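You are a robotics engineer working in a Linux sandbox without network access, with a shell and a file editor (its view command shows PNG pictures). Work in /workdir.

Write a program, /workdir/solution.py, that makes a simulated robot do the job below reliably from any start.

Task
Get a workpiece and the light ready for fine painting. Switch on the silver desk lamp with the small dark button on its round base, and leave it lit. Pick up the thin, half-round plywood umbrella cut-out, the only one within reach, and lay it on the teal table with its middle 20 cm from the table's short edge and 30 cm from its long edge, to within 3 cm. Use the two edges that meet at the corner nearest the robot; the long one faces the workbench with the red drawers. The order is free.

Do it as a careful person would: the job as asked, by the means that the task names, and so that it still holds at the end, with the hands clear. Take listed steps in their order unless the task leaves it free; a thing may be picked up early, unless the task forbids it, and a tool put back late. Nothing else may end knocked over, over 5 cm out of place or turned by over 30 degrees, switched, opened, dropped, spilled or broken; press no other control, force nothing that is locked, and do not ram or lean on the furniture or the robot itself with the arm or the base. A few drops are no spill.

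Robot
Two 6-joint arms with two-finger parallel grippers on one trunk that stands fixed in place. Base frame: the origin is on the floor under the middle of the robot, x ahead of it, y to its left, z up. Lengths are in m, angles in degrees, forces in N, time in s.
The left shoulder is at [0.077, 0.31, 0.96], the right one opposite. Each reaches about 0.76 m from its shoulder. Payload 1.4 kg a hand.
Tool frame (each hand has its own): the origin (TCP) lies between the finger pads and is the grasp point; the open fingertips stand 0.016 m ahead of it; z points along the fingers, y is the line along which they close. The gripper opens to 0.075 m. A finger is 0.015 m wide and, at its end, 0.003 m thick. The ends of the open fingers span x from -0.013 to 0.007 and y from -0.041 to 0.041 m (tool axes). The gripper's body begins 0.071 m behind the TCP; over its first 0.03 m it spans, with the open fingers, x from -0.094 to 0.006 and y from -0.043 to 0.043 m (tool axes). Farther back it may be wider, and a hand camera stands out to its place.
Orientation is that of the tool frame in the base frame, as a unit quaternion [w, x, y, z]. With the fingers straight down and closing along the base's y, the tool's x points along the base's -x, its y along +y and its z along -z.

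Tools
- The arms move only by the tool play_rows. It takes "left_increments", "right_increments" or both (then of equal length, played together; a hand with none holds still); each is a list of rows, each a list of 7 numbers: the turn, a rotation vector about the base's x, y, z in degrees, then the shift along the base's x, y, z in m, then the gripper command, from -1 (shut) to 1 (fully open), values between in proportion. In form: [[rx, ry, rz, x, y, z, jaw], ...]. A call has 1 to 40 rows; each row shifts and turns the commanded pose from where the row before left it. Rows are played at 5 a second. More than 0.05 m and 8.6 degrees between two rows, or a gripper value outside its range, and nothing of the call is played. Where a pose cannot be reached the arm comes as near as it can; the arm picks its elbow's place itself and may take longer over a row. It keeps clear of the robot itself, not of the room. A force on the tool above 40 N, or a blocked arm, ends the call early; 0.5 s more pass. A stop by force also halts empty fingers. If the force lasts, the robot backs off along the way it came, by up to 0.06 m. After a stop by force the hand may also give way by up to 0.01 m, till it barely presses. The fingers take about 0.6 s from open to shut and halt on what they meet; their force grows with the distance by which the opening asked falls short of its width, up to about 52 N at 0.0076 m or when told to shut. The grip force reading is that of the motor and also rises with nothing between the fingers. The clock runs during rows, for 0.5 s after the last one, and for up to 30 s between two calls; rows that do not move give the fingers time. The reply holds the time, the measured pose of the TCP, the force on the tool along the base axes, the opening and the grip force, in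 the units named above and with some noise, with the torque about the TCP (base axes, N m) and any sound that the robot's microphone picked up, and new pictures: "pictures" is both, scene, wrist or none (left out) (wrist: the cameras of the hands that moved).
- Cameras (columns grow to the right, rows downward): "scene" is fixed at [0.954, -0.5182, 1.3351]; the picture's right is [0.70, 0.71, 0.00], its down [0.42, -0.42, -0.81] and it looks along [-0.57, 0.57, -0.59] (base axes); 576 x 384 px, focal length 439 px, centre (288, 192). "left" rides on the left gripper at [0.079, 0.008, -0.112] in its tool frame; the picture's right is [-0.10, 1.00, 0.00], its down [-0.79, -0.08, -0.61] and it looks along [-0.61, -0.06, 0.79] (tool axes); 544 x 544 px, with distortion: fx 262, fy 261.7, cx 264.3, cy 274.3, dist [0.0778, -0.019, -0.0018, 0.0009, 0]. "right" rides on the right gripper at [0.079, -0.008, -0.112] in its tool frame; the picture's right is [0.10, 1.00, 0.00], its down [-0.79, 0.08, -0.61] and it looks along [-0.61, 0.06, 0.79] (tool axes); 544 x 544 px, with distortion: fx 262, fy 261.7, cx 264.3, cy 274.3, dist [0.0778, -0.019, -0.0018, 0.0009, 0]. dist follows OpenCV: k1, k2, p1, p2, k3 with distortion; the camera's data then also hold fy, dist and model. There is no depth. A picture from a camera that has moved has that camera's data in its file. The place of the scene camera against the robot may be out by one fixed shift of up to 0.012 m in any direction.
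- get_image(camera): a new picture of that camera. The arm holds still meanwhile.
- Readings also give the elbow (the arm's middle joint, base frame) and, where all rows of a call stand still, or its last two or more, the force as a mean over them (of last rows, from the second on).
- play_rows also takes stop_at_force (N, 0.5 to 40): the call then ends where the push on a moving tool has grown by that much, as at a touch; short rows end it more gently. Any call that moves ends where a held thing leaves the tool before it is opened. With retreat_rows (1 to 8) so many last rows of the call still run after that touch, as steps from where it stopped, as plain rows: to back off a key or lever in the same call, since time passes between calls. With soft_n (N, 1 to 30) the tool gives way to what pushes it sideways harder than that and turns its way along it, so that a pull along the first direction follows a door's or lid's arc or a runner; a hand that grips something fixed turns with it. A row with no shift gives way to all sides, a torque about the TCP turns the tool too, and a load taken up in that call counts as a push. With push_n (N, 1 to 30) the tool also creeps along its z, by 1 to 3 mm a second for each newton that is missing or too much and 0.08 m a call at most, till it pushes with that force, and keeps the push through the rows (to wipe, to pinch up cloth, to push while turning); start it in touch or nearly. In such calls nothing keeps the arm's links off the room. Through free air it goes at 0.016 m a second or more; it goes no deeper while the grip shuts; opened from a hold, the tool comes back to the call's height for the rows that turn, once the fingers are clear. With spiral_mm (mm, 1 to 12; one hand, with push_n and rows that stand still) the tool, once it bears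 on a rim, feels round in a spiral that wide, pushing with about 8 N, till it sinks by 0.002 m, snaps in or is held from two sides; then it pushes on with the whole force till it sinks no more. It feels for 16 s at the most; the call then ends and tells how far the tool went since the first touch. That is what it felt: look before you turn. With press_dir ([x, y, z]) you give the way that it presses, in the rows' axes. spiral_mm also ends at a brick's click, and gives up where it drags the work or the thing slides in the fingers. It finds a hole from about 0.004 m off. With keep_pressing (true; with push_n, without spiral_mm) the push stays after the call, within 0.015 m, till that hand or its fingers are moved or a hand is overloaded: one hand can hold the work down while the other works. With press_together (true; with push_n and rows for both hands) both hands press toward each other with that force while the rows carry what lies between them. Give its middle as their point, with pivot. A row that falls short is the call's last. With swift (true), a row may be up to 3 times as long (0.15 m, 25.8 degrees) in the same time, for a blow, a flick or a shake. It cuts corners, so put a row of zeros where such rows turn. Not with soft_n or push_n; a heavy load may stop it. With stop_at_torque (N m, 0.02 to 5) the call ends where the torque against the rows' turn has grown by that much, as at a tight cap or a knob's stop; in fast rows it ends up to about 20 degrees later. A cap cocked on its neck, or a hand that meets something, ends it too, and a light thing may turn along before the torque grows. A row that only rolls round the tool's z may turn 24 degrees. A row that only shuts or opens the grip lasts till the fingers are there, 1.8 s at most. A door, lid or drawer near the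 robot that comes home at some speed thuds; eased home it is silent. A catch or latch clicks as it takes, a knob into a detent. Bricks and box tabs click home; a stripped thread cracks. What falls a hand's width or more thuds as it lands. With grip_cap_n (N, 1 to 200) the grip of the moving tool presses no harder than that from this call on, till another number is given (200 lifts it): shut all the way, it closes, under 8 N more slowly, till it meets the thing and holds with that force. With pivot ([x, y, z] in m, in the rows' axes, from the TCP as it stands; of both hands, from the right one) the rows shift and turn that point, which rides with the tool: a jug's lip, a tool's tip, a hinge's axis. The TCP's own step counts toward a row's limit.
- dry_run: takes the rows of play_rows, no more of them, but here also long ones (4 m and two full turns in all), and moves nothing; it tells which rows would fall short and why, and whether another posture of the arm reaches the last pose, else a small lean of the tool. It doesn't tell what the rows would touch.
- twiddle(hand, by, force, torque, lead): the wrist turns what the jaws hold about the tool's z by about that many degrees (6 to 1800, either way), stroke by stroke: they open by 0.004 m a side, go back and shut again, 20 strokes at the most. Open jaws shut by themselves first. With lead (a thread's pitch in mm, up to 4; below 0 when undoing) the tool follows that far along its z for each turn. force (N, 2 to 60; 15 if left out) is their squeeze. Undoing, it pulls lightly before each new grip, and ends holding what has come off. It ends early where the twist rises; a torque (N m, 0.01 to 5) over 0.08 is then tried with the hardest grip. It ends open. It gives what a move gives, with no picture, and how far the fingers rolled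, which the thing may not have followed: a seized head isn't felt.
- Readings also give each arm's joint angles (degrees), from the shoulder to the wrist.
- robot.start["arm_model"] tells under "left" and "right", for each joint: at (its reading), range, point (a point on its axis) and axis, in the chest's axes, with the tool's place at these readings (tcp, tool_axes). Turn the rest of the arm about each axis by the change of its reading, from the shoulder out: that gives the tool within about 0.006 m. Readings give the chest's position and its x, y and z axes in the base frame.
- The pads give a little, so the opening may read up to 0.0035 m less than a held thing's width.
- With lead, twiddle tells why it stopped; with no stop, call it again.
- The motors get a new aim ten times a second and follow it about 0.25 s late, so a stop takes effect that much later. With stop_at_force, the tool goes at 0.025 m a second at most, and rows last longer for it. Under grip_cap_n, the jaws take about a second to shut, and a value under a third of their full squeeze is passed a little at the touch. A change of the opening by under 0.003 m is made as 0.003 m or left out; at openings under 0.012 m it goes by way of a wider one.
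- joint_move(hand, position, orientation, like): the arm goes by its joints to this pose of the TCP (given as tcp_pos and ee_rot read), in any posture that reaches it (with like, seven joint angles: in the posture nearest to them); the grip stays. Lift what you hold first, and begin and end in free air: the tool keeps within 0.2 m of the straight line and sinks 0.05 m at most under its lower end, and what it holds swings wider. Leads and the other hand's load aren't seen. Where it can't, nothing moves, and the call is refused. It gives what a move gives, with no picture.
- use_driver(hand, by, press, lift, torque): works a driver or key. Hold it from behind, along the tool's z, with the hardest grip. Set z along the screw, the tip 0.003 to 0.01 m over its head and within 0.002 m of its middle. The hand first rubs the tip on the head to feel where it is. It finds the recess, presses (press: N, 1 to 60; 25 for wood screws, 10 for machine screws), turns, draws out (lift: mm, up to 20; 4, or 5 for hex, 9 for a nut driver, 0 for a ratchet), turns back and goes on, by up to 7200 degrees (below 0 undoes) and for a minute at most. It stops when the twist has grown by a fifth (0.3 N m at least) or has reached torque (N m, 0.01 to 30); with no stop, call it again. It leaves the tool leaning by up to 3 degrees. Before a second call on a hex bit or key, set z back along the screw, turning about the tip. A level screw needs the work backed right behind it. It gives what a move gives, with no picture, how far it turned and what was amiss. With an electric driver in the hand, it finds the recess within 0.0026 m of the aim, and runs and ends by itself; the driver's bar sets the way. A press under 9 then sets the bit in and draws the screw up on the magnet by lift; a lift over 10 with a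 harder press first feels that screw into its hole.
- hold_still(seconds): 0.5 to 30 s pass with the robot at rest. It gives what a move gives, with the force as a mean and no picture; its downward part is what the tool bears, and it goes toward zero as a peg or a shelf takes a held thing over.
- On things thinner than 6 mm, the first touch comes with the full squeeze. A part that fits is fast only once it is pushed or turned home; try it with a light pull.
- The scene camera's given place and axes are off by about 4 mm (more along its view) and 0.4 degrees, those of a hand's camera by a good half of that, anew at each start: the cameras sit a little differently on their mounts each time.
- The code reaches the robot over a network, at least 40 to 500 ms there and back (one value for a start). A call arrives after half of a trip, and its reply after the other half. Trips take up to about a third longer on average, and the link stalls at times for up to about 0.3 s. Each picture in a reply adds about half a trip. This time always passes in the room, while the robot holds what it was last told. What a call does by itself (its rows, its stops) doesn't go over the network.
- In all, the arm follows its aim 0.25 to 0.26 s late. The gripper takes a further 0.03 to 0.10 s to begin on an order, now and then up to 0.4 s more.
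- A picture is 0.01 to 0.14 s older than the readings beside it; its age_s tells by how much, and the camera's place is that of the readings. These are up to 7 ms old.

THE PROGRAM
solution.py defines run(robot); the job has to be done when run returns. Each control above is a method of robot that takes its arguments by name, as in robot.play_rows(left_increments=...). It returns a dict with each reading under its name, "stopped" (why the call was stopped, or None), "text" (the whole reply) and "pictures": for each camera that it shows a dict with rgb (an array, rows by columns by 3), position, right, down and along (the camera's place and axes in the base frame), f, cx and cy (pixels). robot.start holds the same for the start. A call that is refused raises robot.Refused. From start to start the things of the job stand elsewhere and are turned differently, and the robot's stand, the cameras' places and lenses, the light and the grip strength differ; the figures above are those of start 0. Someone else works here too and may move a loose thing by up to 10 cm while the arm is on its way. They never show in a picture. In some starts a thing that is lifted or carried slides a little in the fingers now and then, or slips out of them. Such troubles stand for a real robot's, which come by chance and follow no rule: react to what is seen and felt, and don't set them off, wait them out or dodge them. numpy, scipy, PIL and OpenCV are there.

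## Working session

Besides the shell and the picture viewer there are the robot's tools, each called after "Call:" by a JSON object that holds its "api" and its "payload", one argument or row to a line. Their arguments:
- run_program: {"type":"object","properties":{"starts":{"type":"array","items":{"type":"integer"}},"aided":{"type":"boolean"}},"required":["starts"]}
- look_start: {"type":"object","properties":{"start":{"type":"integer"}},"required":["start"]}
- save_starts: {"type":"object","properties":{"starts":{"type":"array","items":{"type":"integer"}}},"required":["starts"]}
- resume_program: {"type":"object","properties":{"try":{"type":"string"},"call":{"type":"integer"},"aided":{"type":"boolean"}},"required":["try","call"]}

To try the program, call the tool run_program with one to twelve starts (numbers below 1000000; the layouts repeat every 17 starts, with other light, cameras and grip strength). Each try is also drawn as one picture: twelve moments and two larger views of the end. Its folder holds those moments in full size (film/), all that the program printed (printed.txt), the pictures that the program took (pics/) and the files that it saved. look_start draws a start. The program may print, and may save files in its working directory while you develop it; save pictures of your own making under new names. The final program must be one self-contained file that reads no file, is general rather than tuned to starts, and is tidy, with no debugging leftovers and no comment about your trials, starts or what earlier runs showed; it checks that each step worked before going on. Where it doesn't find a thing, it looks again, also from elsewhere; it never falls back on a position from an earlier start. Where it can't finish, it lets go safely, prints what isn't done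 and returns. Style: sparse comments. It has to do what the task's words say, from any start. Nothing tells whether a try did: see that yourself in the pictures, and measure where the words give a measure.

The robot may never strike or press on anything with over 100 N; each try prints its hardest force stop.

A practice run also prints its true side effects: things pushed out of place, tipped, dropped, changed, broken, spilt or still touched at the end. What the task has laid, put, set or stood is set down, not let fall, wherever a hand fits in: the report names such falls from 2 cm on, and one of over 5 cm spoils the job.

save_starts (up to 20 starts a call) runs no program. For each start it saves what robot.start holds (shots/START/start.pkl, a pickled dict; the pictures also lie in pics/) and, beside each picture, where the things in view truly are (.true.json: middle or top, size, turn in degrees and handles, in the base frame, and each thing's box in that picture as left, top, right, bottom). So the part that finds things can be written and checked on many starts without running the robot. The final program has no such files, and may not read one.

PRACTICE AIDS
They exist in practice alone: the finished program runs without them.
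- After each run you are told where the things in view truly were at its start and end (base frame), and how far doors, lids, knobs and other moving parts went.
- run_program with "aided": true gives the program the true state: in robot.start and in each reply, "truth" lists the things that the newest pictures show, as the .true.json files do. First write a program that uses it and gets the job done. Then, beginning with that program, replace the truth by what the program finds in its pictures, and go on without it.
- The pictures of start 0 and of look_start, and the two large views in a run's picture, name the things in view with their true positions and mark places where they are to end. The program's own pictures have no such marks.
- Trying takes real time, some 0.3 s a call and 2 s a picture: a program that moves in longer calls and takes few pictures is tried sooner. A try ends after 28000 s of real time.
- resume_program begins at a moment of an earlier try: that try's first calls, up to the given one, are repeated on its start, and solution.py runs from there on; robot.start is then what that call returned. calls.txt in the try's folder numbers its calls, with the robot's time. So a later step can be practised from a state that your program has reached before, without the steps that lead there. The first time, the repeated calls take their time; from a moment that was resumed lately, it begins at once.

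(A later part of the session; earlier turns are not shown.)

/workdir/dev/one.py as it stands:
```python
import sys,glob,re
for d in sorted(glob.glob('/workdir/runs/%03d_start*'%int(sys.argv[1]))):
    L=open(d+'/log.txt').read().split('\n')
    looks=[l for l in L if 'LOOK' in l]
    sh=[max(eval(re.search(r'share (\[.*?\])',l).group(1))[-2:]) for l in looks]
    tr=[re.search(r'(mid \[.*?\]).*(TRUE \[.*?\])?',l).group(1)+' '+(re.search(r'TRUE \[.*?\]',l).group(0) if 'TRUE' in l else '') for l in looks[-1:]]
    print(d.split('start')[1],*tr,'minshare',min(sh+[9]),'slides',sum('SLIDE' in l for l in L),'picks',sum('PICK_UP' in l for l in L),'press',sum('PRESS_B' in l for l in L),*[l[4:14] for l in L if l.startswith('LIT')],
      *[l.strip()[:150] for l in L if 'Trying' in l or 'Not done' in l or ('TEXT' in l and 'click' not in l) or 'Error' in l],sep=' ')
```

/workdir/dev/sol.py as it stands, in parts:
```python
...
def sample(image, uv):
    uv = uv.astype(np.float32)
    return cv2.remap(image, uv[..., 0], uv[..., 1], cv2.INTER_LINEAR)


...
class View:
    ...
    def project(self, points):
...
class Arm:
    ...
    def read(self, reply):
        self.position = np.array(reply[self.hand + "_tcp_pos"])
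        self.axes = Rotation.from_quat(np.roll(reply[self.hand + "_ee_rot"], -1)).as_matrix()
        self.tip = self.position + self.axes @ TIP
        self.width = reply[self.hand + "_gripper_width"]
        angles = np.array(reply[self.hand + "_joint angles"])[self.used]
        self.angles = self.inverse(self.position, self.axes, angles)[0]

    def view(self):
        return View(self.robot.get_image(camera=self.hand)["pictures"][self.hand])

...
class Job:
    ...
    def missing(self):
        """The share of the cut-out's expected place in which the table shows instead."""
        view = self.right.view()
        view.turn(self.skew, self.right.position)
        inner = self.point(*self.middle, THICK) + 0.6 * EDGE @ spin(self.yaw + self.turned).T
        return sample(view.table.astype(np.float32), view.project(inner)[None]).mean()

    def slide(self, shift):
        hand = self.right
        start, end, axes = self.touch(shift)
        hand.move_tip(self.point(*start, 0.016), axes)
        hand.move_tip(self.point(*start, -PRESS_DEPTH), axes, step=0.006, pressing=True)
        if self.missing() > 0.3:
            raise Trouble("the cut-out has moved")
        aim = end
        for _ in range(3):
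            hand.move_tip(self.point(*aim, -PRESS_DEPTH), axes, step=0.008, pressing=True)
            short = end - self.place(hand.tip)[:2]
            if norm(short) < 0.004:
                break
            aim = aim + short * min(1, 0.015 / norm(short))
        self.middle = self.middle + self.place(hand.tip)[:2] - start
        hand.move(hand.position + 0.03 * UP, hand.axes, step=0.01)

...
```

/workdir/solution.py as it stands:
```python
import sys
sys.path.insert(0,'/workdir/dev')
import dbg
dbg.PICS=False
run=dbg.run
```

View /workdir/out/a.png

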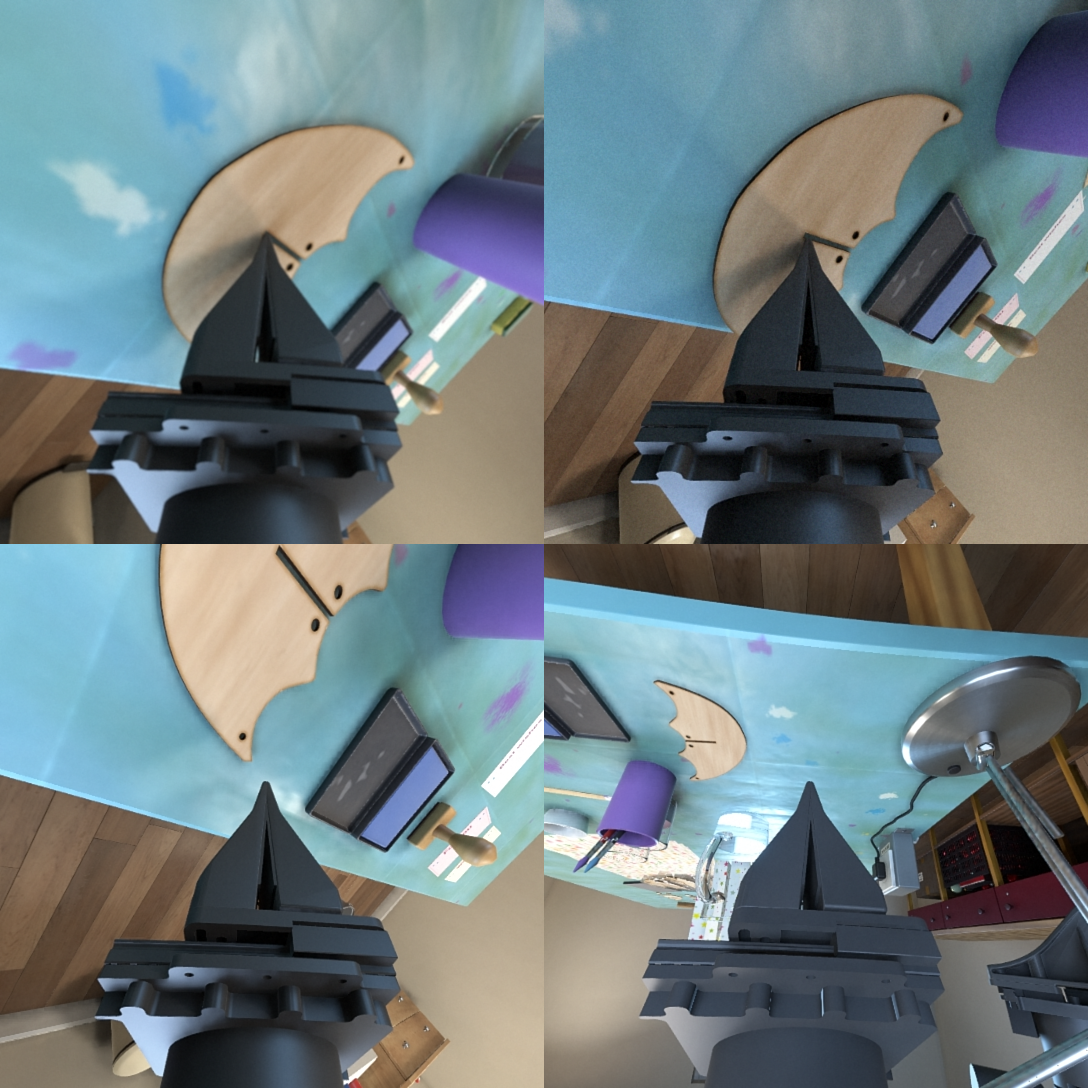

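```bash
cd /workdir/dev; python3 - <<'E'
s=open('sol.py').read()
def rep(a,b):
    global s
    assert s.count(a)==1,a
    s=s.replace(a,b)
rep("sample(view.table.astype(np.float32), view.project(inner)[None])","sample(view.teal.astype(np.float32), view.project(inner)[None])")
rep("if self.missing() > 0.3:","if self.missing() > 0.25:")
open('sol.py','w').write(s)
E
```

```text
(no output)
```

Call:
{"api": "run_program", "payload": {
  "starts": [242,243,244,245,246,247,248,249,250,251,252,253],
  "aided": true
}}

```text
start 242: the program ran to its end; ended at 89 s after 51 calls; force stops 0; side effects: none; picture: runs/032_start242/film.png
truly, at the start (base frame, m): desk lamp switch middle [0.368, 0.108, 0.782], slid to -0.0 (shut 0.0, open 0.002); wooden umbrella middle [0.592, -0.17, 0.761], turned 45.0 degrees; craft table middle [1.461, 0.377, 0.739], turned 45.0 degrees; desk lamp middle [0.431, 0.05, 0.988], turned 80.0 degrees; desk lamp cord middle [0.511, 0.241, 0.768]; desk lamp plug middle [0.588, 0.331, 0.845], turned 45.0 degrees; art brush middle [0.747, -0.149, 0.853], turned 44.0 degrees; art brush middle [0.756, -0.158, 0.853], turned 46.0 degrees; ink pad middle [0.707, -0.283, 0.768], turned 45.0 degrees; glue bottle middle [0.785, 0.219, 0.847], turned 55.0 degrees
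truly, at the end (base frame, m): desk lamp switch middle [0.368, 0.108, 0.782], slid to -0.0 (shut 0.0, open 0.002); wooden umbrella middle [0.561, 0.013, 0.761], turned 44.0 degrees; craft table middle [1.461, 0.377, 0.739], turned 45.0 degrees; desk lamp middle [0.431, 0.05, 0.988], turned 80.0 degrees; desk lamp cord middle [0.511, 0.241, 0.768]; desk lamp plug middle [0.588, 0.331, 0.845], turned 45.0 degrees; art brush middle [0.747, -0.149, 0.853], turned 43.0 degrees; art brush middle [0.756, -0.158, 0.853], turned 47.0 degrees; brush pot middle [0.764, -0.142, 0.818], turned 45.0 degrees; ink pad middle [0.707, -0.283, 0.768], turned 45.0 degrees; glue bottle middle [0.785, 0.219, 0.847], turned 55.0 degrees; water jug middle [0.778, 0.042, 0.865], turned -115.0 degrees; ball of twine middle [0.764, 0.382, 0.795], turned 45.0 degrees
truly, parts that move: desk lamp switch slides from 0 (shut) to 2 (open) mm: -0 at the start, -0 to 1.9 on the way, -0 at the end
The cut-out lies 20.4 cm from the short edge and 29.4 cm from the long edge.
The lamp is lit.

start 243: the program ran to its end; ended at 93 s after 51 calls; force stops 0; side effects: none; picture: runs/032_start243/film.png
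truly, at the start (base frame, m): desk lamp switch middle [0.332, 0.144, 0.782], slid to -0.0 (shut 0.0, open 0.002); wooden umbrella middle [0.559, -0.127, 0.761], turned 45.0 degrees; craft table middle [1.426, 0.413, 0.739], turned 45.0 degrees; desk lamp middle [0.395, 0.085, 0.988], turned 80.0 degrees; desk lamp cord middle [0.475, 0.277, 0.768]; desk lamp plug middle [0.553, 0.366, 0.845], turned 45.0 degrees; glue bottle middle [0.75, 0.255, 0.847], turned 55.0 degrees; water jug middle [0.742, 0.078, 0.865], turned -115.0 degrees; art brush middle [0.712, -0.114, 0.853], turned 44.0 degrees; ball of twine middle [0.728, 0.417, 0.795], turned 45.0 degrees; art brush middle [0.721, -0.123, 0.853], turned 46.0 degrees; brush pot middle [0.728, -0.106, 0.818], turned 45.0 degrees; ink pad middle [0.672, -0.248, 0.768], turned 45.0 degrees
truly, at the end (base frame, m): desk lamp switch middle [0.332, 0.144, 0.782], slid to -0.0 (shut 0.0, open 0.002); wooden umbrella middle [0.54, 0.047, 0.761], turned 46.0 degrees; craft table middle [1.426, 0.413, 0.739], turned 45.0 degrees; desk lamp middle [0.395, 0.085, 0.988], turned 80.0 degrees; desk lamp cord middle [0.475, 0.277, 0.768]; desk lamp plug middle [0.553, 0.366, 0.845], turned 45.0 degrees; art brush middle [0.712, -0.114, 0.853], turned 43.0 degrees; art brush middle [0.721, -0.123, 0.853], turned 47.0 degrees; brush pot middle [0.728, -0.106, 0.818], turned 45.0 degrees; ink pad middle [0.672, -0.248, 0.768], turned 45.0 degrees; glue bottle middle [0.75, 0.255, 0.847], turned 55.0 degrees; water jug middle [0.742, 0.078, 0.865], turned -115.0 degrees; ball of twine middle [0.728, 0.417, 0.795], turned 45.0 degrees
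truly, parts that move: desk lamp switch slides from 0 (shut) to 2 (open) mm: -0 at the start, -0 to 1.4 on the way, -0 at the end
The cut-out lies 21.3 cm from the short edge and 30.4 cm from the long edge.
The lamp is lit.

start 244: the program ran to its end; ended at 92 s after 52 calls; force stops 0; side effects: none; picture: runs/032_start244/film.png
truly, at the start (base frame, m): desk lamp switch middle [0.333, 0.143, 0.782], slid to -0.0 (shut 0.0, open 0.002); wooden umbrella middle [0.593, -0.103, 0.761], turned 45.0 degrees; craft table middle [1.426, 0.413, 0.739], turned 45.0 degrees; desk lamp middle [0.395, 0.085, 0.988], turned 80.0 degrees; desk lamp cord middle [0.475, 0.277, 0.768]; desk lamp plug middle [0.553, 0.366, 0.845], turned 45.0 degrees; water jug middle [0.742, 0.078, 0.865], turned -115.0 degrees; glue bottle middle [0.75, 0.254, 0.847], turned 55.0 degrees; ball of twine middle [0.728, 0.417, 0.795], turned 45.0 degrees; art brush middle [0.712, -0.114, 0.853], turned 44.0 degrees; art brush middle [0.721, -0.123, 0.853], turned 46.0 degrees; brush pot middle [0.728, -0.106, 0.818], turned 45.0 degrees
truly, at the end (base frame, m): desk lamp switch middle [0.333, 0.143, 0.782], slid to -0.0 (shut 0.0, open 0.002); wooden umbrella middle [0.522, 0.041, 0.761], turned 47.0 degrees; craft table middle [1.426, 0.413, 0.739], turned 45.0 degrees; desk lamp middle [0.395, 0.085, 0.988], turned 80.0 degrees; desk lamp cord middle [0.475, 0.277, 0.768]; desk lamp plug middle [0.553, 0.366, 0.845], turned 45.0 degrees; art brush middle [0.712, -0.114, 0.853], turned 43.0 degrees; art brush middle [0.721, -0.123, 0.853], turned 47.0 degrees; brush pot middle [0.728, -0.106, 0.818], turned 45.0 degrees; ink pad middle [0.672, -0.248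, 0.768], turned 45.0 degrees; glue bottle middle [0.75, 0.254, 0.847], turned 55.0 degrees; water jug middle [0.742, 0.078, 0.865], turned -115.0 degrees
truly, parts that move: desk lamp switch slides from 0 (shut) to 2 (open) mm: -0 at the start, -0 to 1.3 on the way, -0 at the end
The cut-out lies 19.7 cm from the short edge and 29.7 cm from the long edge.
The lamp is lit.

start 245: the program ran to its end; ended at 115 s after 58 calls; force stops 0; side effects: none; picture: runs/032_start245/film.png
truly, at the start (base frame, m): desk lamp switch middle [0.368, 0.108, 0.782], slid to -0.0 (shut 0.0, open 0.002); wooden umbrella middle [0.597, -0.199, 0.761], turned 45.0 degrees; craft table middle [1.461, 0.377, 0.739], turned 45.0 degrees; desk lamp middle [0.431, 0.05, 0.988], turned 80.0 degrees; desk lamp cord middle [0.511, 0.241, 0.768]; desk lamp plug middle [0.588, 0.331, 0.845], turned 45.0 degrees; art brush middle [0.747, -0.149, 0.853], turned 44.0 degrees; art brush middle [0.756, -0.158, 0.853], turned 46.0 degrees; brush pot middle [0.764, -0.142, 0.818], turned 45.0 degrees; ink pad middle [0.707, -0.283, 0.768], turned 45.0 degrees; water jug middle [0.778, 0.042, 0.865], turned -115.0 degrees; glue bottle middle [0.785, 0.219, 0.847], turned 55.0 degrees
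truly, at the end (base frame, m): desk lamp switch middle [0.368, 0.108, 0.782], slid to -0.0 (shut 0.0, open 0.002); wooden umbrella middle [0.554, 0.005, 0.761], turned 43.0 degrees; craft table middle [1.461, 0.377, 0.739], turned 45.0 degrees; desk lamp middle [0.431, 0.05, 0.988], turned 80.0 degrees; desk lamp cord middle [0.511, 0.241, 0.768]; desk lamp plug middle [0.588, 0.331, 0.845], turned 45.0 degrees; art brush middle [0.747, -0.149, 0.853], turned 43.0 degrees; art brush middle [0.756, -0.158, 0.853], turned 47.0 degrees; brush pot middle [0.764, -0.142, 0.818], turned 45.0 degrees; ink pad middle [0.707, -0.283, 0.768], turned 45.0 degrees; glue bottle middle [0.785, 0.219, 0.847], turned 55.0 degrees; water jug middle [0.778, 0.042, 0.865], turned -115.0 degrees; ball of twine middle [0.764, 0.382, 0.795], turned 45.0 degrees
truly, parts that move: desk lamp switch slides from 0 (shut) to 2 (open) mm: -0 at the start, -0 to 2 on the way, -0 at the end
Trying again: the cut-out is not seen lying flat.
The cut-out lies 19.3 cm from the short edge and 29.4 cm from the long edge.
The lamp is lit.

start 246: the program ran to its end; ended at 99 s after 55 calls; force stops 0; side effects: none; picture: runs/032_start246/film.png
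truly, at the start (base frame, m): desk lamp switch middle [0.332, 0.144, 0.782], slid to -0.0 (shut 0.0, open 0.002); wooden umbrella middle [0.552, -0.163, 0.761], turned 45.0 degrees; craft table middle [1.426, 0.413, 0.739], turned 45.0 degrees; desk lamp middle [0.395, 0.085, 0.988], turned 80.0 degrees; desk lamp cord middle [0.475, 0.277, 0.768]; desk lamp plug middle [0.553, 0.366, 0.845], turned 45.0 degrees; art brush middle [0.712, -0.114, 0.853], turned 44.0 degrees; water jug middle [0.742, 0.078, 0.865], turned -115.0 degrees; art brush middle [0.721, -0.123, 0.853], turned 46.0 degrees; glue bottle middle [0.75, 0.255, 0.847], turned 55.0 degrees; brush pot middle [0.728, -0.106, 0.818], turned 45.0 degrees; ink pad middle [0.672, -0.248, 0.768], turned 45.0 degrees
truly, at the end (base frame, m): desk lamp switch middle [0.332, 0.143, 0.782], slid to -0.0 (shut 0.0, open 0.002); wooden umbrella middle [0.523, 0.039, 0.761], turned 40.0 degrees; craft table middle [1.426, 0.413, 0.739], turned 45.0 degrees; desk lamp middle [0.395, 0.085, 0.988], turned 80.0 degrees; desk lamp cord middle [0.475, 0.277, 0.768]; desk lamp plug middle [0.553, 0.366, 0.845], turned 45.0 degrees; art brush middle [0.712, -0.114, 0.853], turned 43.0 degrees; art brush middle [0.721, -0.123, 0.853], turned 47.0 degrees; brush pot middle [0.728, -0.106, 0.818], turned 45.0 degrees; ink pad middle [0.672, -0.248, 0.768], turned 45.0 degrees; glue bottle middle [0.75, 0.255, 0.847], turned 55.0 degrees; water jug middle [0.742, 0.078, 0.865], turned -115.0 degrees
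truly, parts that move: desk lamp switch slides from 0 (shut) to 2 (open) mm: -0 at the start, -0 to 1.9 on the way, -0 at the end
The cut-out lies 19.5 cm from the short edge and 29.8 cm from the long edge.
The lamp is lit.

start 247: the program ran to its end; ended at 86 s after 50 calls; force stops 0; side effects: none; picture: runs/032_start247/film.png
truly, at the start (base frame, m): desk lamp switch middle [0.333, 0.143, 0.782], slid to -0.0 (shut 0.0, open 0.002); wooden umbrella middle [0.603, -0.082, 0.761], turned 45.0 degrees; craft table middle [1.426, 0.413, 0.739], turned 45.0 degrees; desk lamp middle [0.395, 0.085, 0.988], turned 80.0 degrees; desk lamp cord middle [0.475, 0.277, 0.768]; desk lamp plug middle [0.553, 0.366, 0.845], turned 45.0 degrees; art brush middle [0.712, -0.114, 0.853], turned 44.0 degrees; art brush middle [0.721, -0.123, 0.853], turned 46.0 degrees; ink pad middle [0.672, -0.248, 0.768], turned 45.0 degrees; brush pot middle [0.728, -0.106, 0.818], turned 45.0 degrees; water jug middle [0.742, 0.078, 0.865], turned -115.0 degrees; glue bottle middle [0.75, 0.254, 0.847], turned 55.0 degrees
truly, at the end (base frame, m): desk lamp switch middle [0.333, 0.143, 0.782], slid to -0.0 (shut 0.0, open 0.002); wooden umbrella middle [0.526, 0.045, 0.761], turned 45.0 degrees; craft table middle [1.426, 0.413, 0.739], turned 45.0 degrees; desk lamp middle [0.395, 0.085, 0.988], turned 80.0 degrees; desk lamp cord middle [0.475, 0.277, 0.768]; desk lamp plug middle [0.553, 0.366, 0.845], turned 45.0 degrees; art brush middle [0.712, -0.114, 0.853], turned 43.0 degrees; art brush middle [0.721, -0.123, 0.853], turned 47.0 degrees; brush pot middle [0.728, -0.106, 0.818], turned 45.0 degrees; ink pad middle [0.672, -0.248, 0.768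], turned 45.0 degrees; glue bottle middle [0.75, 0.254, 0.847], turned 55.0 degrees; water jug middle [0.742, 0.078, 0.865], turned -115.0 degrees; ball of twine middle [0.728, 0.417, 0.795], turned 45.0 degrees
truly, parts that move: desk lamp switch slides from 0 (shut) to 2 (open) mm: -0 at the start, -0 to 1.9 on the way, -0 at the end
The cut-out lies 20.2 cm from the short edge and 29.6 cm from the long edge.
The lamp is lit.

start 248: the program ran to its end; ended at 95 s after 49 calls; force stops 0; side effects: none; picture: runs/032_start248/film.png
truly, at the start (base frame, m): desk lamp switch middle [0.368, 0.037, 0.782], slid to -0.0 (shut 0.0, open 0.002); wooden umbrella middle [0.583, -0.261, 0.761], turned 45.0 degrees; craft table middle [1.461, 0.307, 0.739], turned 45.0 degrees; desk lamp plug middle [0.588, 0.26, 0.845], turned 45.0 degrees; desk lamp middle [0.431, -0.021, 0.988], turned 80.0 degrees; desk lamp cord middle [0.511, 0.171, 0.768]; ball of twine middle [0.764, 0.311, 0.795], turned 45.0 degrees; art brush middle [0.747, -0.22, 0.853], turned 44.0 degrees; glue bottle middle [0.785, 0.148, 0.847], turned 55.0 degrees; art brush middle [0.756, -0.229, 0.853], turned 46.0 degrees
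truly, at the end (base frame, m): desk lamp switch middle [0.368, 0.037, 0.782], slid to -0.0 (shut 0.0, open 0.002); wooden umbrella middle [0.566, -0.065, 0.761], turned 45.0 degrees; craft table middle [1.461, 0.307, 0.739], turned 45.0 degrees; desk lamp middle [0.431, -0.021, 0.988], turned 80.0 degrees; desk lamp cord middle [0.511, 0.171, 0.768]; desk lamp plug middle [0.588, 0.26, 0.845], turned 45.0 degrees; art brush middle [0.747, -0.22, 0.853], turned 43.0 degrees; art brush middle [0.756, -0.229, 0.853], turned 47.0 degrees; brush pot middle [0.764, -0.212, 0.818], turned 45.0 degrees; ink pad middle [0.707, -0.354, 0.768], turned 45.0 degrees; glue bottle middle [0.785, 0.148, 0.847], turned 55.0 degrees; water jug middle [0.778, -0.028, 0.865], turned -115.0 degrees
truly, parts that move: desk lamp switch slides from 0 (shut) to 2 (open) mm: -0 at the start, -0 to 0.7 on the way, -0 at the end
The cut-out lies 20.3 cm from the short edge and 30.1 cm from the long edge.
The lamp is lit.

start 249: the program ran to its end; ended at 86 s after 51 calls; force stops 0; side effects: none; picture: runs/032_start249/film.png
truly, at the start (base frame, m): desk lamp switch middle [0.333, 0.143, 0.782], slid to -0.0 (shut 0.0, open 0.002); wooden umbrella middle [0.569, -0.159, 0.761], turned 45.0 degrees; craft table middle [1.426, 0.413, 0.739], turned 45.0 degrees; desk lamp middle [0.395, 0.085, 0.988], turned 80.0 degrees; desk lamp cord middle [0.475, 0.277, 0.768]; desk lamp plug middle [0.553, 0.366, 0.845], turned 45.0 degrees; art brush middle [0.712, -0.114, 0.853], turned 44.0 degrees; art brush middle [0.721, -0.123, 0.853], turned 46.0 degrees
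truly, at the end (base frame, m): desk lamp switch middle [0.333, 0.143, 0.782], slid to -0.0 (shut 0.0, open 0.002); wooden umbrella middle [0.524, 0.037, 0.761], turned 45.0 degrees; craft table middle [1.426, 0.413, 0.739], turned 45.0 degrees; desk lamp middle [0.395, 0.085, 0.988], turned 80.0 degrees; desk lamp cord middle [0.475, 0.277, 0.768]; desk lamp plug middle [0.553, 0.366, 0.845], turned 45.0 degrees; art brush middle [0.712, -0.114, 0.853], turned 43.0 degrees; art brush middle [0.721, -0.123, 0.853], turned 47.0 degrees; brush pot middle [0.728, -0.106, 0.818], turned 45.0 degrees; ink pad middle [0.672, -0.248, 0.768], turned 45.0 degrees; glue bottle middle [0.75, 0.254, 0.847], turned 55.0 degrees; water jug middle [0.742, 0.078, 0.865], turned -115.0 degrees
truly, parts that move: desk lamp switch slides from 0 (shut) to 2 (open) mm: -0 at the start, -0 to 0.7 on the way, -0 at the end
The cut-out lies 19.5 cm from the short edge and 30.0 cm from the long edge.
The lamp is lit.

start 250: the program ran to its end; ended at 100 s after 60 calls; force stops 0; side effects: none; picture: runs/032_start250/film.png
truly, at the start (base frame, m): desk lamp switch middle [0.368, 0.108, 0.782], slid to -0.0 (shut 0.0, open 0.002); wooden umbrella middle [0.588, -0.187, 0.761], turned 45.0 degrees; craft table middle [1.461, 0.377, 0.739], turned 45.0 degrees; desk lamp middle [0.431, 0.05, 0.988], turned 80.0 degrees; desk lamp cord middle [0.511, 0.241, 0.768]; desk lamp plug middle [0.588, 0.331, 0.845], turned 45.0 degrees; water jug middle [0.778, 0.042, 0.865], turned -115.0 degrees; glue bottle middle [0.785, 0.219, 0.847], turned 55.0 degrees
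truly, at the end (base frame, m): desk lamp switch middle [0.368, 0.108, 0.782], slid to -0.0 (shut 0.0, open 0.002); wooden umbrella middle [0.554, -0.003, 0.761], turned 43.0 degrees; craft table middle [1.461, 0.377, 0.739], turned 45.0 degrees; desk lamp middle [0.431, 0.05, 0.988], turned 80.0 degrees; desk lamp cord middle [0.511, 0.241, 0.768]; desk lamp plug middle [0.588, 0.331, 0.845], turned 45.0 degrees; art brush middle [0.747, -0.149, 0.853], turned 43.0 degrees; art brush middle [0.756, -0.158, 0.853], turned 47.0 degrees; brush pot middle [0.764, -0.142, 0.818], turned 45.0 degrees; ink pad middle [0.707, -0.283, 0.768], turned 45.0 degrees; glue bottle middle [0.785, 0.219, 0.847], turned 55.0 degrees; water jug middle [0.778, 0.042, 0.865], turned -115.0 degrees; ball of twine middle [0.764, 0.382, 0.795], turned 45.0 degrees
truly, parts that move: desk lamp switch slides from 0 (shut) to 2 (open) mm: -0 at the start, -0 to 1.7 on the way, -0 at the end
The cut-out lies 18.8 cm from the short edge and 29.8 cm from the long edge.
The lamp is lit.

start 251: the program ran to its end; ended at 93 s after 49 calls; force stops 0; side effects: none; picture: runs/032_start251/film.png
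truly, at the start (base frame, m): desk lamp switch middle [0.403, 0.143, 0.782], slid to -0.0 (shut 0.0, open 0.002); wooden umbrella middle [0.643, -0.122, 0.761], turned 45.0 degrees; craft table middle [1.496, 0.413, 0.739], turned 45.0 degrees; desk lamp middle [0.466, 0.085, 0.988], turned 80.0 degrees; desk lamp cord middle [0.546, 0.277, 0.768]; desk lamp plug middle [0.624, 0.366, 0.845], turned 45.0 degrees; art brush middle [0.782, -0.114, 0.853], turned 44.0 degrees; art brush middle [0.791, -0.123, 0.853], turned 46.0 degrees
truly, at the end (base frame, m): desk lamp switch middle [0.403, 0.143, 0.782], slid to -0.0 (shut 0.0, open 0.002); wooden umbrella middle [0.601, 0.043, 0.761], turned 46.0 degrees; craft table middle [1.496, 0.413, 0.739], turned 45.0 degrees; desk lamp middle [0.466, 0.085, 0.988], turned 80.0 degrees; desk lamp cord middle [0.546, 0.277, 0.768]; desk lamp plug middle [0.624, 0.366, 0.845], turned 45.0 degrees; art brush middle [0.782, -0.114, 0.853], turned 43.0 degrees; art brush middle [0.791, -0.123, 0.853], turned 47.0 degrees; brush pot middle [0.799, -0.106, 0.818], turned 45.0 degrees; ink pad middle [0.743, -0.248, 0.768], turned 45.0 degrees; glue bottle middle [0.82, 0.254, 0.847], turned 55.0 degrees; water jug middle [0.813, 0.078, 0.865], turned -115.0 degrees; ball of twine middle [0.799, 0.417, 0.795], turned 45.0 degrees
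truly, parts that move: desk lamp switch slides from 0 (shut) to 2 (open) mm: -0 at the start, -0 to 1.1 on the way, -0 at the end
The cut-out lies 20.4 cm from the short edge and 30.1 cm from the long edge.
The lamp is lit.

start 252: the program ran to its end; ended at 109 s after 51 calls; force stops 0; side effects: none; picture: runs/032_start252/film.png
truly, at the start (base frame, m): desk lamp switch middle [0.368, 0.108, 0.782], slid to -0.0 (shut 0.0, open 0.002); wooden umbrella middle [0.576, -0.185, 0.761], turned 45.0 degrees; craft table middle [1.461, 0.377, 0.739], turned 45.0 degrees; desk lamp middle [0.431, 0.05, 0.988], turned 80.0 degrees; desk lamp cord middle [0.511, 0.241, 0.768]; desk lamp plug middle [0.588, 0.331, 0.845], turned 45.0 degrees; water jug middle [0.778, 0.042, 0.865], turned -115.0 degrees; glue bottle middle [0.785, 0.219, 0.847], turned 55.0 degrees
truly, at the end (base frame, m): desk lamp switch middle [0.368, 0.108, 0.782], slid to -0.0 (shut 0.0, open 0.002); wooden umbrella middle [0.553, 0.0, 0.761], turned 44.0 degrees; craft table middle [1.461, 0.377, 0.739], turned 45.0 degrees; desk lamp middle [0.431, 0.05, 0.988], turned 80.0 degrees; desk lamp cord middle [0.511, 0.241, 0.768]; desk lamp plug middle [0.588, 0.331, 0.845], turned 45.0 degrees; art brush middle [0.747, -0.149, 0.853], turned 43.0 degrees; art brush middle [0.756, -0.158, 0.853], turned 47.0 degrees; brush pot middle [0.764, -0.142, 0.818], turned 45.0 degrees; ink pad middle [0.707, -0.283, 0.768], turned 45.0 degrees; glue bottle middle [0.785, 0.219, 0.847], turned 55.0 degrees; water jug middle [0.778, 0.042, 0.865], turned -115.0 degrees; ball of twine middle [0.764, 0.382, 0.795], turned 45.0 degrees
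truly, parts that move: desk lamp switch slides from 0 (shut) to 2 (open) mm: -0 at the start, -0 to 2 on the way, -0 at the end
The cut-out lies 18.9 cm from the short edge and 29.7 cm from the long edge.
The lamp is lit.

start 253: the program ran to its end; ended at 96 s after 51 calls; force stops 0; side effects: none; picture: runs/032_start253/film.png
truly, at the start (base frame, m): desk lamp switch middle [0.333, 0.143, 0.782], slid to -0.0 (shut 0.0, open 0.002); wooden umbrella middle [0.576, -0.112, 0.761], turned 45.0 degrees; craft table middle [1.426, 0.413, 0.739], turned 45.0 degrees; desk lamp middle [0.395, 0.085, 0.988], turned 80.0 degrees; desk lamp cord middle [0.475, 0.277, 0.768]; desk lamp plug middle [0.553, 0.366, 0.845], turned 45.0 degrees; water jug middle [0.742, 0.078, 0.865], turned -115.0 degrees; glue bottle middle [0.75, 0.254, 0.847], turned 55.0 degrees
truly, at the end (base frame, m): desk lamp switch middle [0.333, 0.143, 0.782], slid to -0.0 (shut 0.0, open 0.002); wooden umbrella middle [0.531, 0.044, 0.761], turned 47.0 degrees; craft table middle [1.426, 0.413, 0.739], turned 45.0 degrees; desk lamp middle [0.395, 0.085, 0.988], turned 80.0 degrees; desk lamp cord middle [0.475, 0.277, 0.768]; desk lamp plug middle [0.553, 0.366, 0.845], turned 45.0 degrees; art brush middle [0.712, -0.114, 0.853], turned 43.0 degrees; art brush middle [0.721, -0.123, 0.853], turned 47.0 degrees; brush pot middle [0.728, -0.106, 0.818], turned 45.0 degrees; ink pad middle [0.672, -0.248, 0.768], turned 45.0 degrees; glue bottle middle [0.75, 0.254, 0.847], turned 55.0 degrees; water jug middle [0.742, 0.078, 0.865], turned -115.0 degrees; ball of twine middle [0.728, 0.417, 0.795], turned 45.0 degrees
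truly, parts that move: desk lamp switch slides from 0 (shut) to 2 (open) mm: -0 at the start, -0 to 1.6 on the way, -0 at the end
The cut-out lies 20.5 cm from the short edge and 30.2 cm from the long edge.
The lamp is lit.
```

```bash
cd /workdir; python3 dev/one.py 32; grep -h MISSING runs/032_*/log.txt | sort | uniq -c
```

```text
242 mid [204 294] TRUE [206 295 1] minshare 0.8 slides 1 picks 1 press 1 True 0.72 
243 mid [213 304] TRUE [215 306 1] minshare 0.78 slides 1 picks 1 press 1 True 0.76 
244 mid [197 297] TRUE [198 298 1] minshare 0.78 slides 1 picks 1 press 1 True 0.76 
245 mid [193 294] TRUE [196 296 1] minshare 0.74 slides 1 picks 1 press 1 True 0.75  PRINT Trying again: the cut-out is not seen lying flat.
246 mid [195 298] TRUE [197 300 1] minshare 0.53 slides 1 picks 1 press 1 True 0.76 
247 mid [202 296] TRUE [203 298 1] minshare 0.81 slides 1 picks 1 press 1 True 0.76 
248 mid [203 301] TRUE [204 304 1] minshare 0.71 slides 1 picks 1 press 1 True 0.74 
249 mid [195 300] TRUE [196 302 1] minshare 0.66 slides 1 picks 1 press 1 True 0.75 
250 mid [188 298] TRUE [190 301 1] minshare 0.53 slides 2 picks 1 press 1 True 0.75 
251 mid [204 301] TRUE [206 303 1] minshare 0.8 slides 1 picks 1 press 1 True 0.75 
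252 mid [189 297] TRUE [191 299 1] minshare 0.78 slides 1 picks 1 press 1 True 0.72 
253 mid [205 302] TRUE [206 302 1] minshare 0.79 slides 1 picks 1 press 1 True 0.77 
     13 MISSING 0.00
```

```bash
cd /workdir; cp dev/sol.py solution.py; python3 -m pyflakes solution.py 2>&1 | head; python3 -c "import ast;ast.parse(open('solution.py').read())"; awk 'length>100{print FILENAME": "FNR}' solution.py; wc -l solution.py; grep -n -i -E "truth|open\(|pickle|dbg|import " solution.py; grep -n "#" solution.py; grep -A3 "^CARRY" runs/024_start2/log.txt | grep -o "TRUE.*"; sed -n '/^    def withdraw/,$p' solution.py
```

```text
python3.13: No module named pyflakes
742 solution.py
7:import cv2
8:import numpy as np
9:from numpy.linalg import norm
10:from scipy.interpolate import CubicSpline
11:from scipy.optimize import least_squares
12:from scipy.spatial.transform import Rotation
23:# The cut-out's edge in mm from its middle: the arc, then the three scallops.
40:FRICTION = np.array([0.2, 0.8, 0.3, 0.25, 0.32, 0.22])  # degrees by which each joint trails
41:MARGIN = np.array([2, 2, 11, 2.5, 2, 2])  # degrees kept from each joint's limits
46:# Setting down: the lower fingertip's way back and height, the fingers' slope and their opening.
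206:        # Seen from beyond the table, the teal ends at the slab's lower edge.
483:        # From low down only the short edge shows, and too little of it to tell the yaw.
545:        # The hand stays near the edge, clear of the things farther in.
611:        # The hand rises as it shuts, so that the far end can stay on the table.
694:        # Along the line of sight the tip meets the button even if its height is misjudged.
713:        # The left hand comes from the left and leans that way, clear of the lamp's arm.
    def withdraw(self):
        hand = self.right
        if self.holding and hand.width > EMPTY:
            try:
                self.lay_down()
            except Trouble:
                hand.move(hand.position, hand.axes, OPEN)
        self.holding = False
        if self.place(hand.position)[2] < 0.12:
            hand.move(hand.position - 0.05 * hand.axes[:, 2] + 0.01 * UP, hand.axes)

    def place_cutout(self):
        laid = False
        self.survey()
        for _ in range(8):
            try:
                shift = GOAL - self.middle
                if laid and norm(shift) < 0.06:
                    self.hover(shift, 0.05)
                    self.slide(shift)
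                else:
                    laid = False
                    self.bring_to_edge()
                    self.carry(self.pick_up())
                    laid = True
                    self.lay_down()
            except Trouble as trouble:
                print(f"Trying again: {trouble}.")
            self.withdraw()
            self.survey()
            if laid and norm(GOAL - self.middle) < NEAR_ENOUGH:
                print("The cut-out lies {:.1f} cm from the short edge and {:.1f} cm from the "
                      "long edge.".format(*100 * self.middle))
                return
        raise Trouble("it has not been laid in its place")

    def find_lamp(self):
        for place, tilt in LOOKOUTS:
            self.go(place, self.skew.T @ tool_axes(self.yaw, tilt), SHUT)
            view = self.right.view()
            view.turn(self.skew, self.right.position)
            base = find_lamp_base(view, self.corner, self.axes)
            if base is not None:
                return base, view
        raise Trouble("the lamp is not seen")

    def press_button(self, base, axes, offset):
        hand = self.left
        around = np.array([*base[:2], TABLE_HEIGHT + BUTTON_HEIGHT])
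        button = find_button(hand.view(), around, BASE_RADIUS + 0.015)
        for height in (0.055, 0.03):
            hand.move_tip(button + height * UP, axes)
            view = hand.view()
            button = find_button(view, button, 0.025)
        # Along the line of sight the tip meets the button even if its height is misjudged.
        sight = unit(button - view.position)
        hand.move_tip(button + offset - 0.028 * sight, axes)
        for depth in np.arange(-0.02, 0.04, 0.004):
            point = button + offset + depth * sight
            text = hand.move_tip(point, axes, pressing=True)
            if "click" in text or hand.tip[2] - point[2] > 0.011:
                break
        hand.move(hand.position + 0.03 * UP, hand.axes, step=0.01)

    def clear_lamp(self, base):
        """Takes the left hand aside, first backward if its fingers may straddle the lamp's arm."""
        hand = self.left
        ahead, aside, _ = hand.position - base
        if ahead < -0.04 and aside < 0.07:
            hand.move(hand.position + [-0.04, 0.007, 0], hand.axes, step=0.01)
        hand.move(hand.position + max(0.05, 0.14 - aside) * LEFT, hand.axes, SHUT)

    def switch_lamp(self):
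        # The left hand comes from the left and leans that way, clear of the lamp's arm.
        hand, axes = self.left, tool_axes(-81, 24, -80)
        for offset in np.array([(0, 0, 0), (0, 1, 0), (0, -1, 0), (1, 0, 0), (-1, 0, 0)]):
            base, before = self.find_lamp()
            self.clear_lamp(base)
            lookout = base + [0.05, 0.09, 0.125]
            try:
                hand.move_tip(lookout + 0.015 * offset, axes)
                self.press_button(base, axes, 0.005 * offset)
            except Trouble as trouble:
                print(f"Trying again: {trouble}.")
            hand.move_tip(lookout + 0.04 * (LEFT + UP), axes)
            if lit_since(before, self.right.view()):
                print("The lamp is lit.")
                return
        raise Trouble("it does not come on")


def run(robot):
    job = Job(robot)
    try:
        job.find_table()
    except (Trouble, robot.Refused) as trouble:
        print(f"Not done: the cut-out and the lamp, since {trouble}.")
        return
    for name, step in (("the cut-out", job.place_cutout), ("the lamp", job.switch_lamp)):
        try:
            step()
        except (Trouble, robot.Refused) as trouble:
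            print(f"Not done: {name}, since {trouble}.")
```

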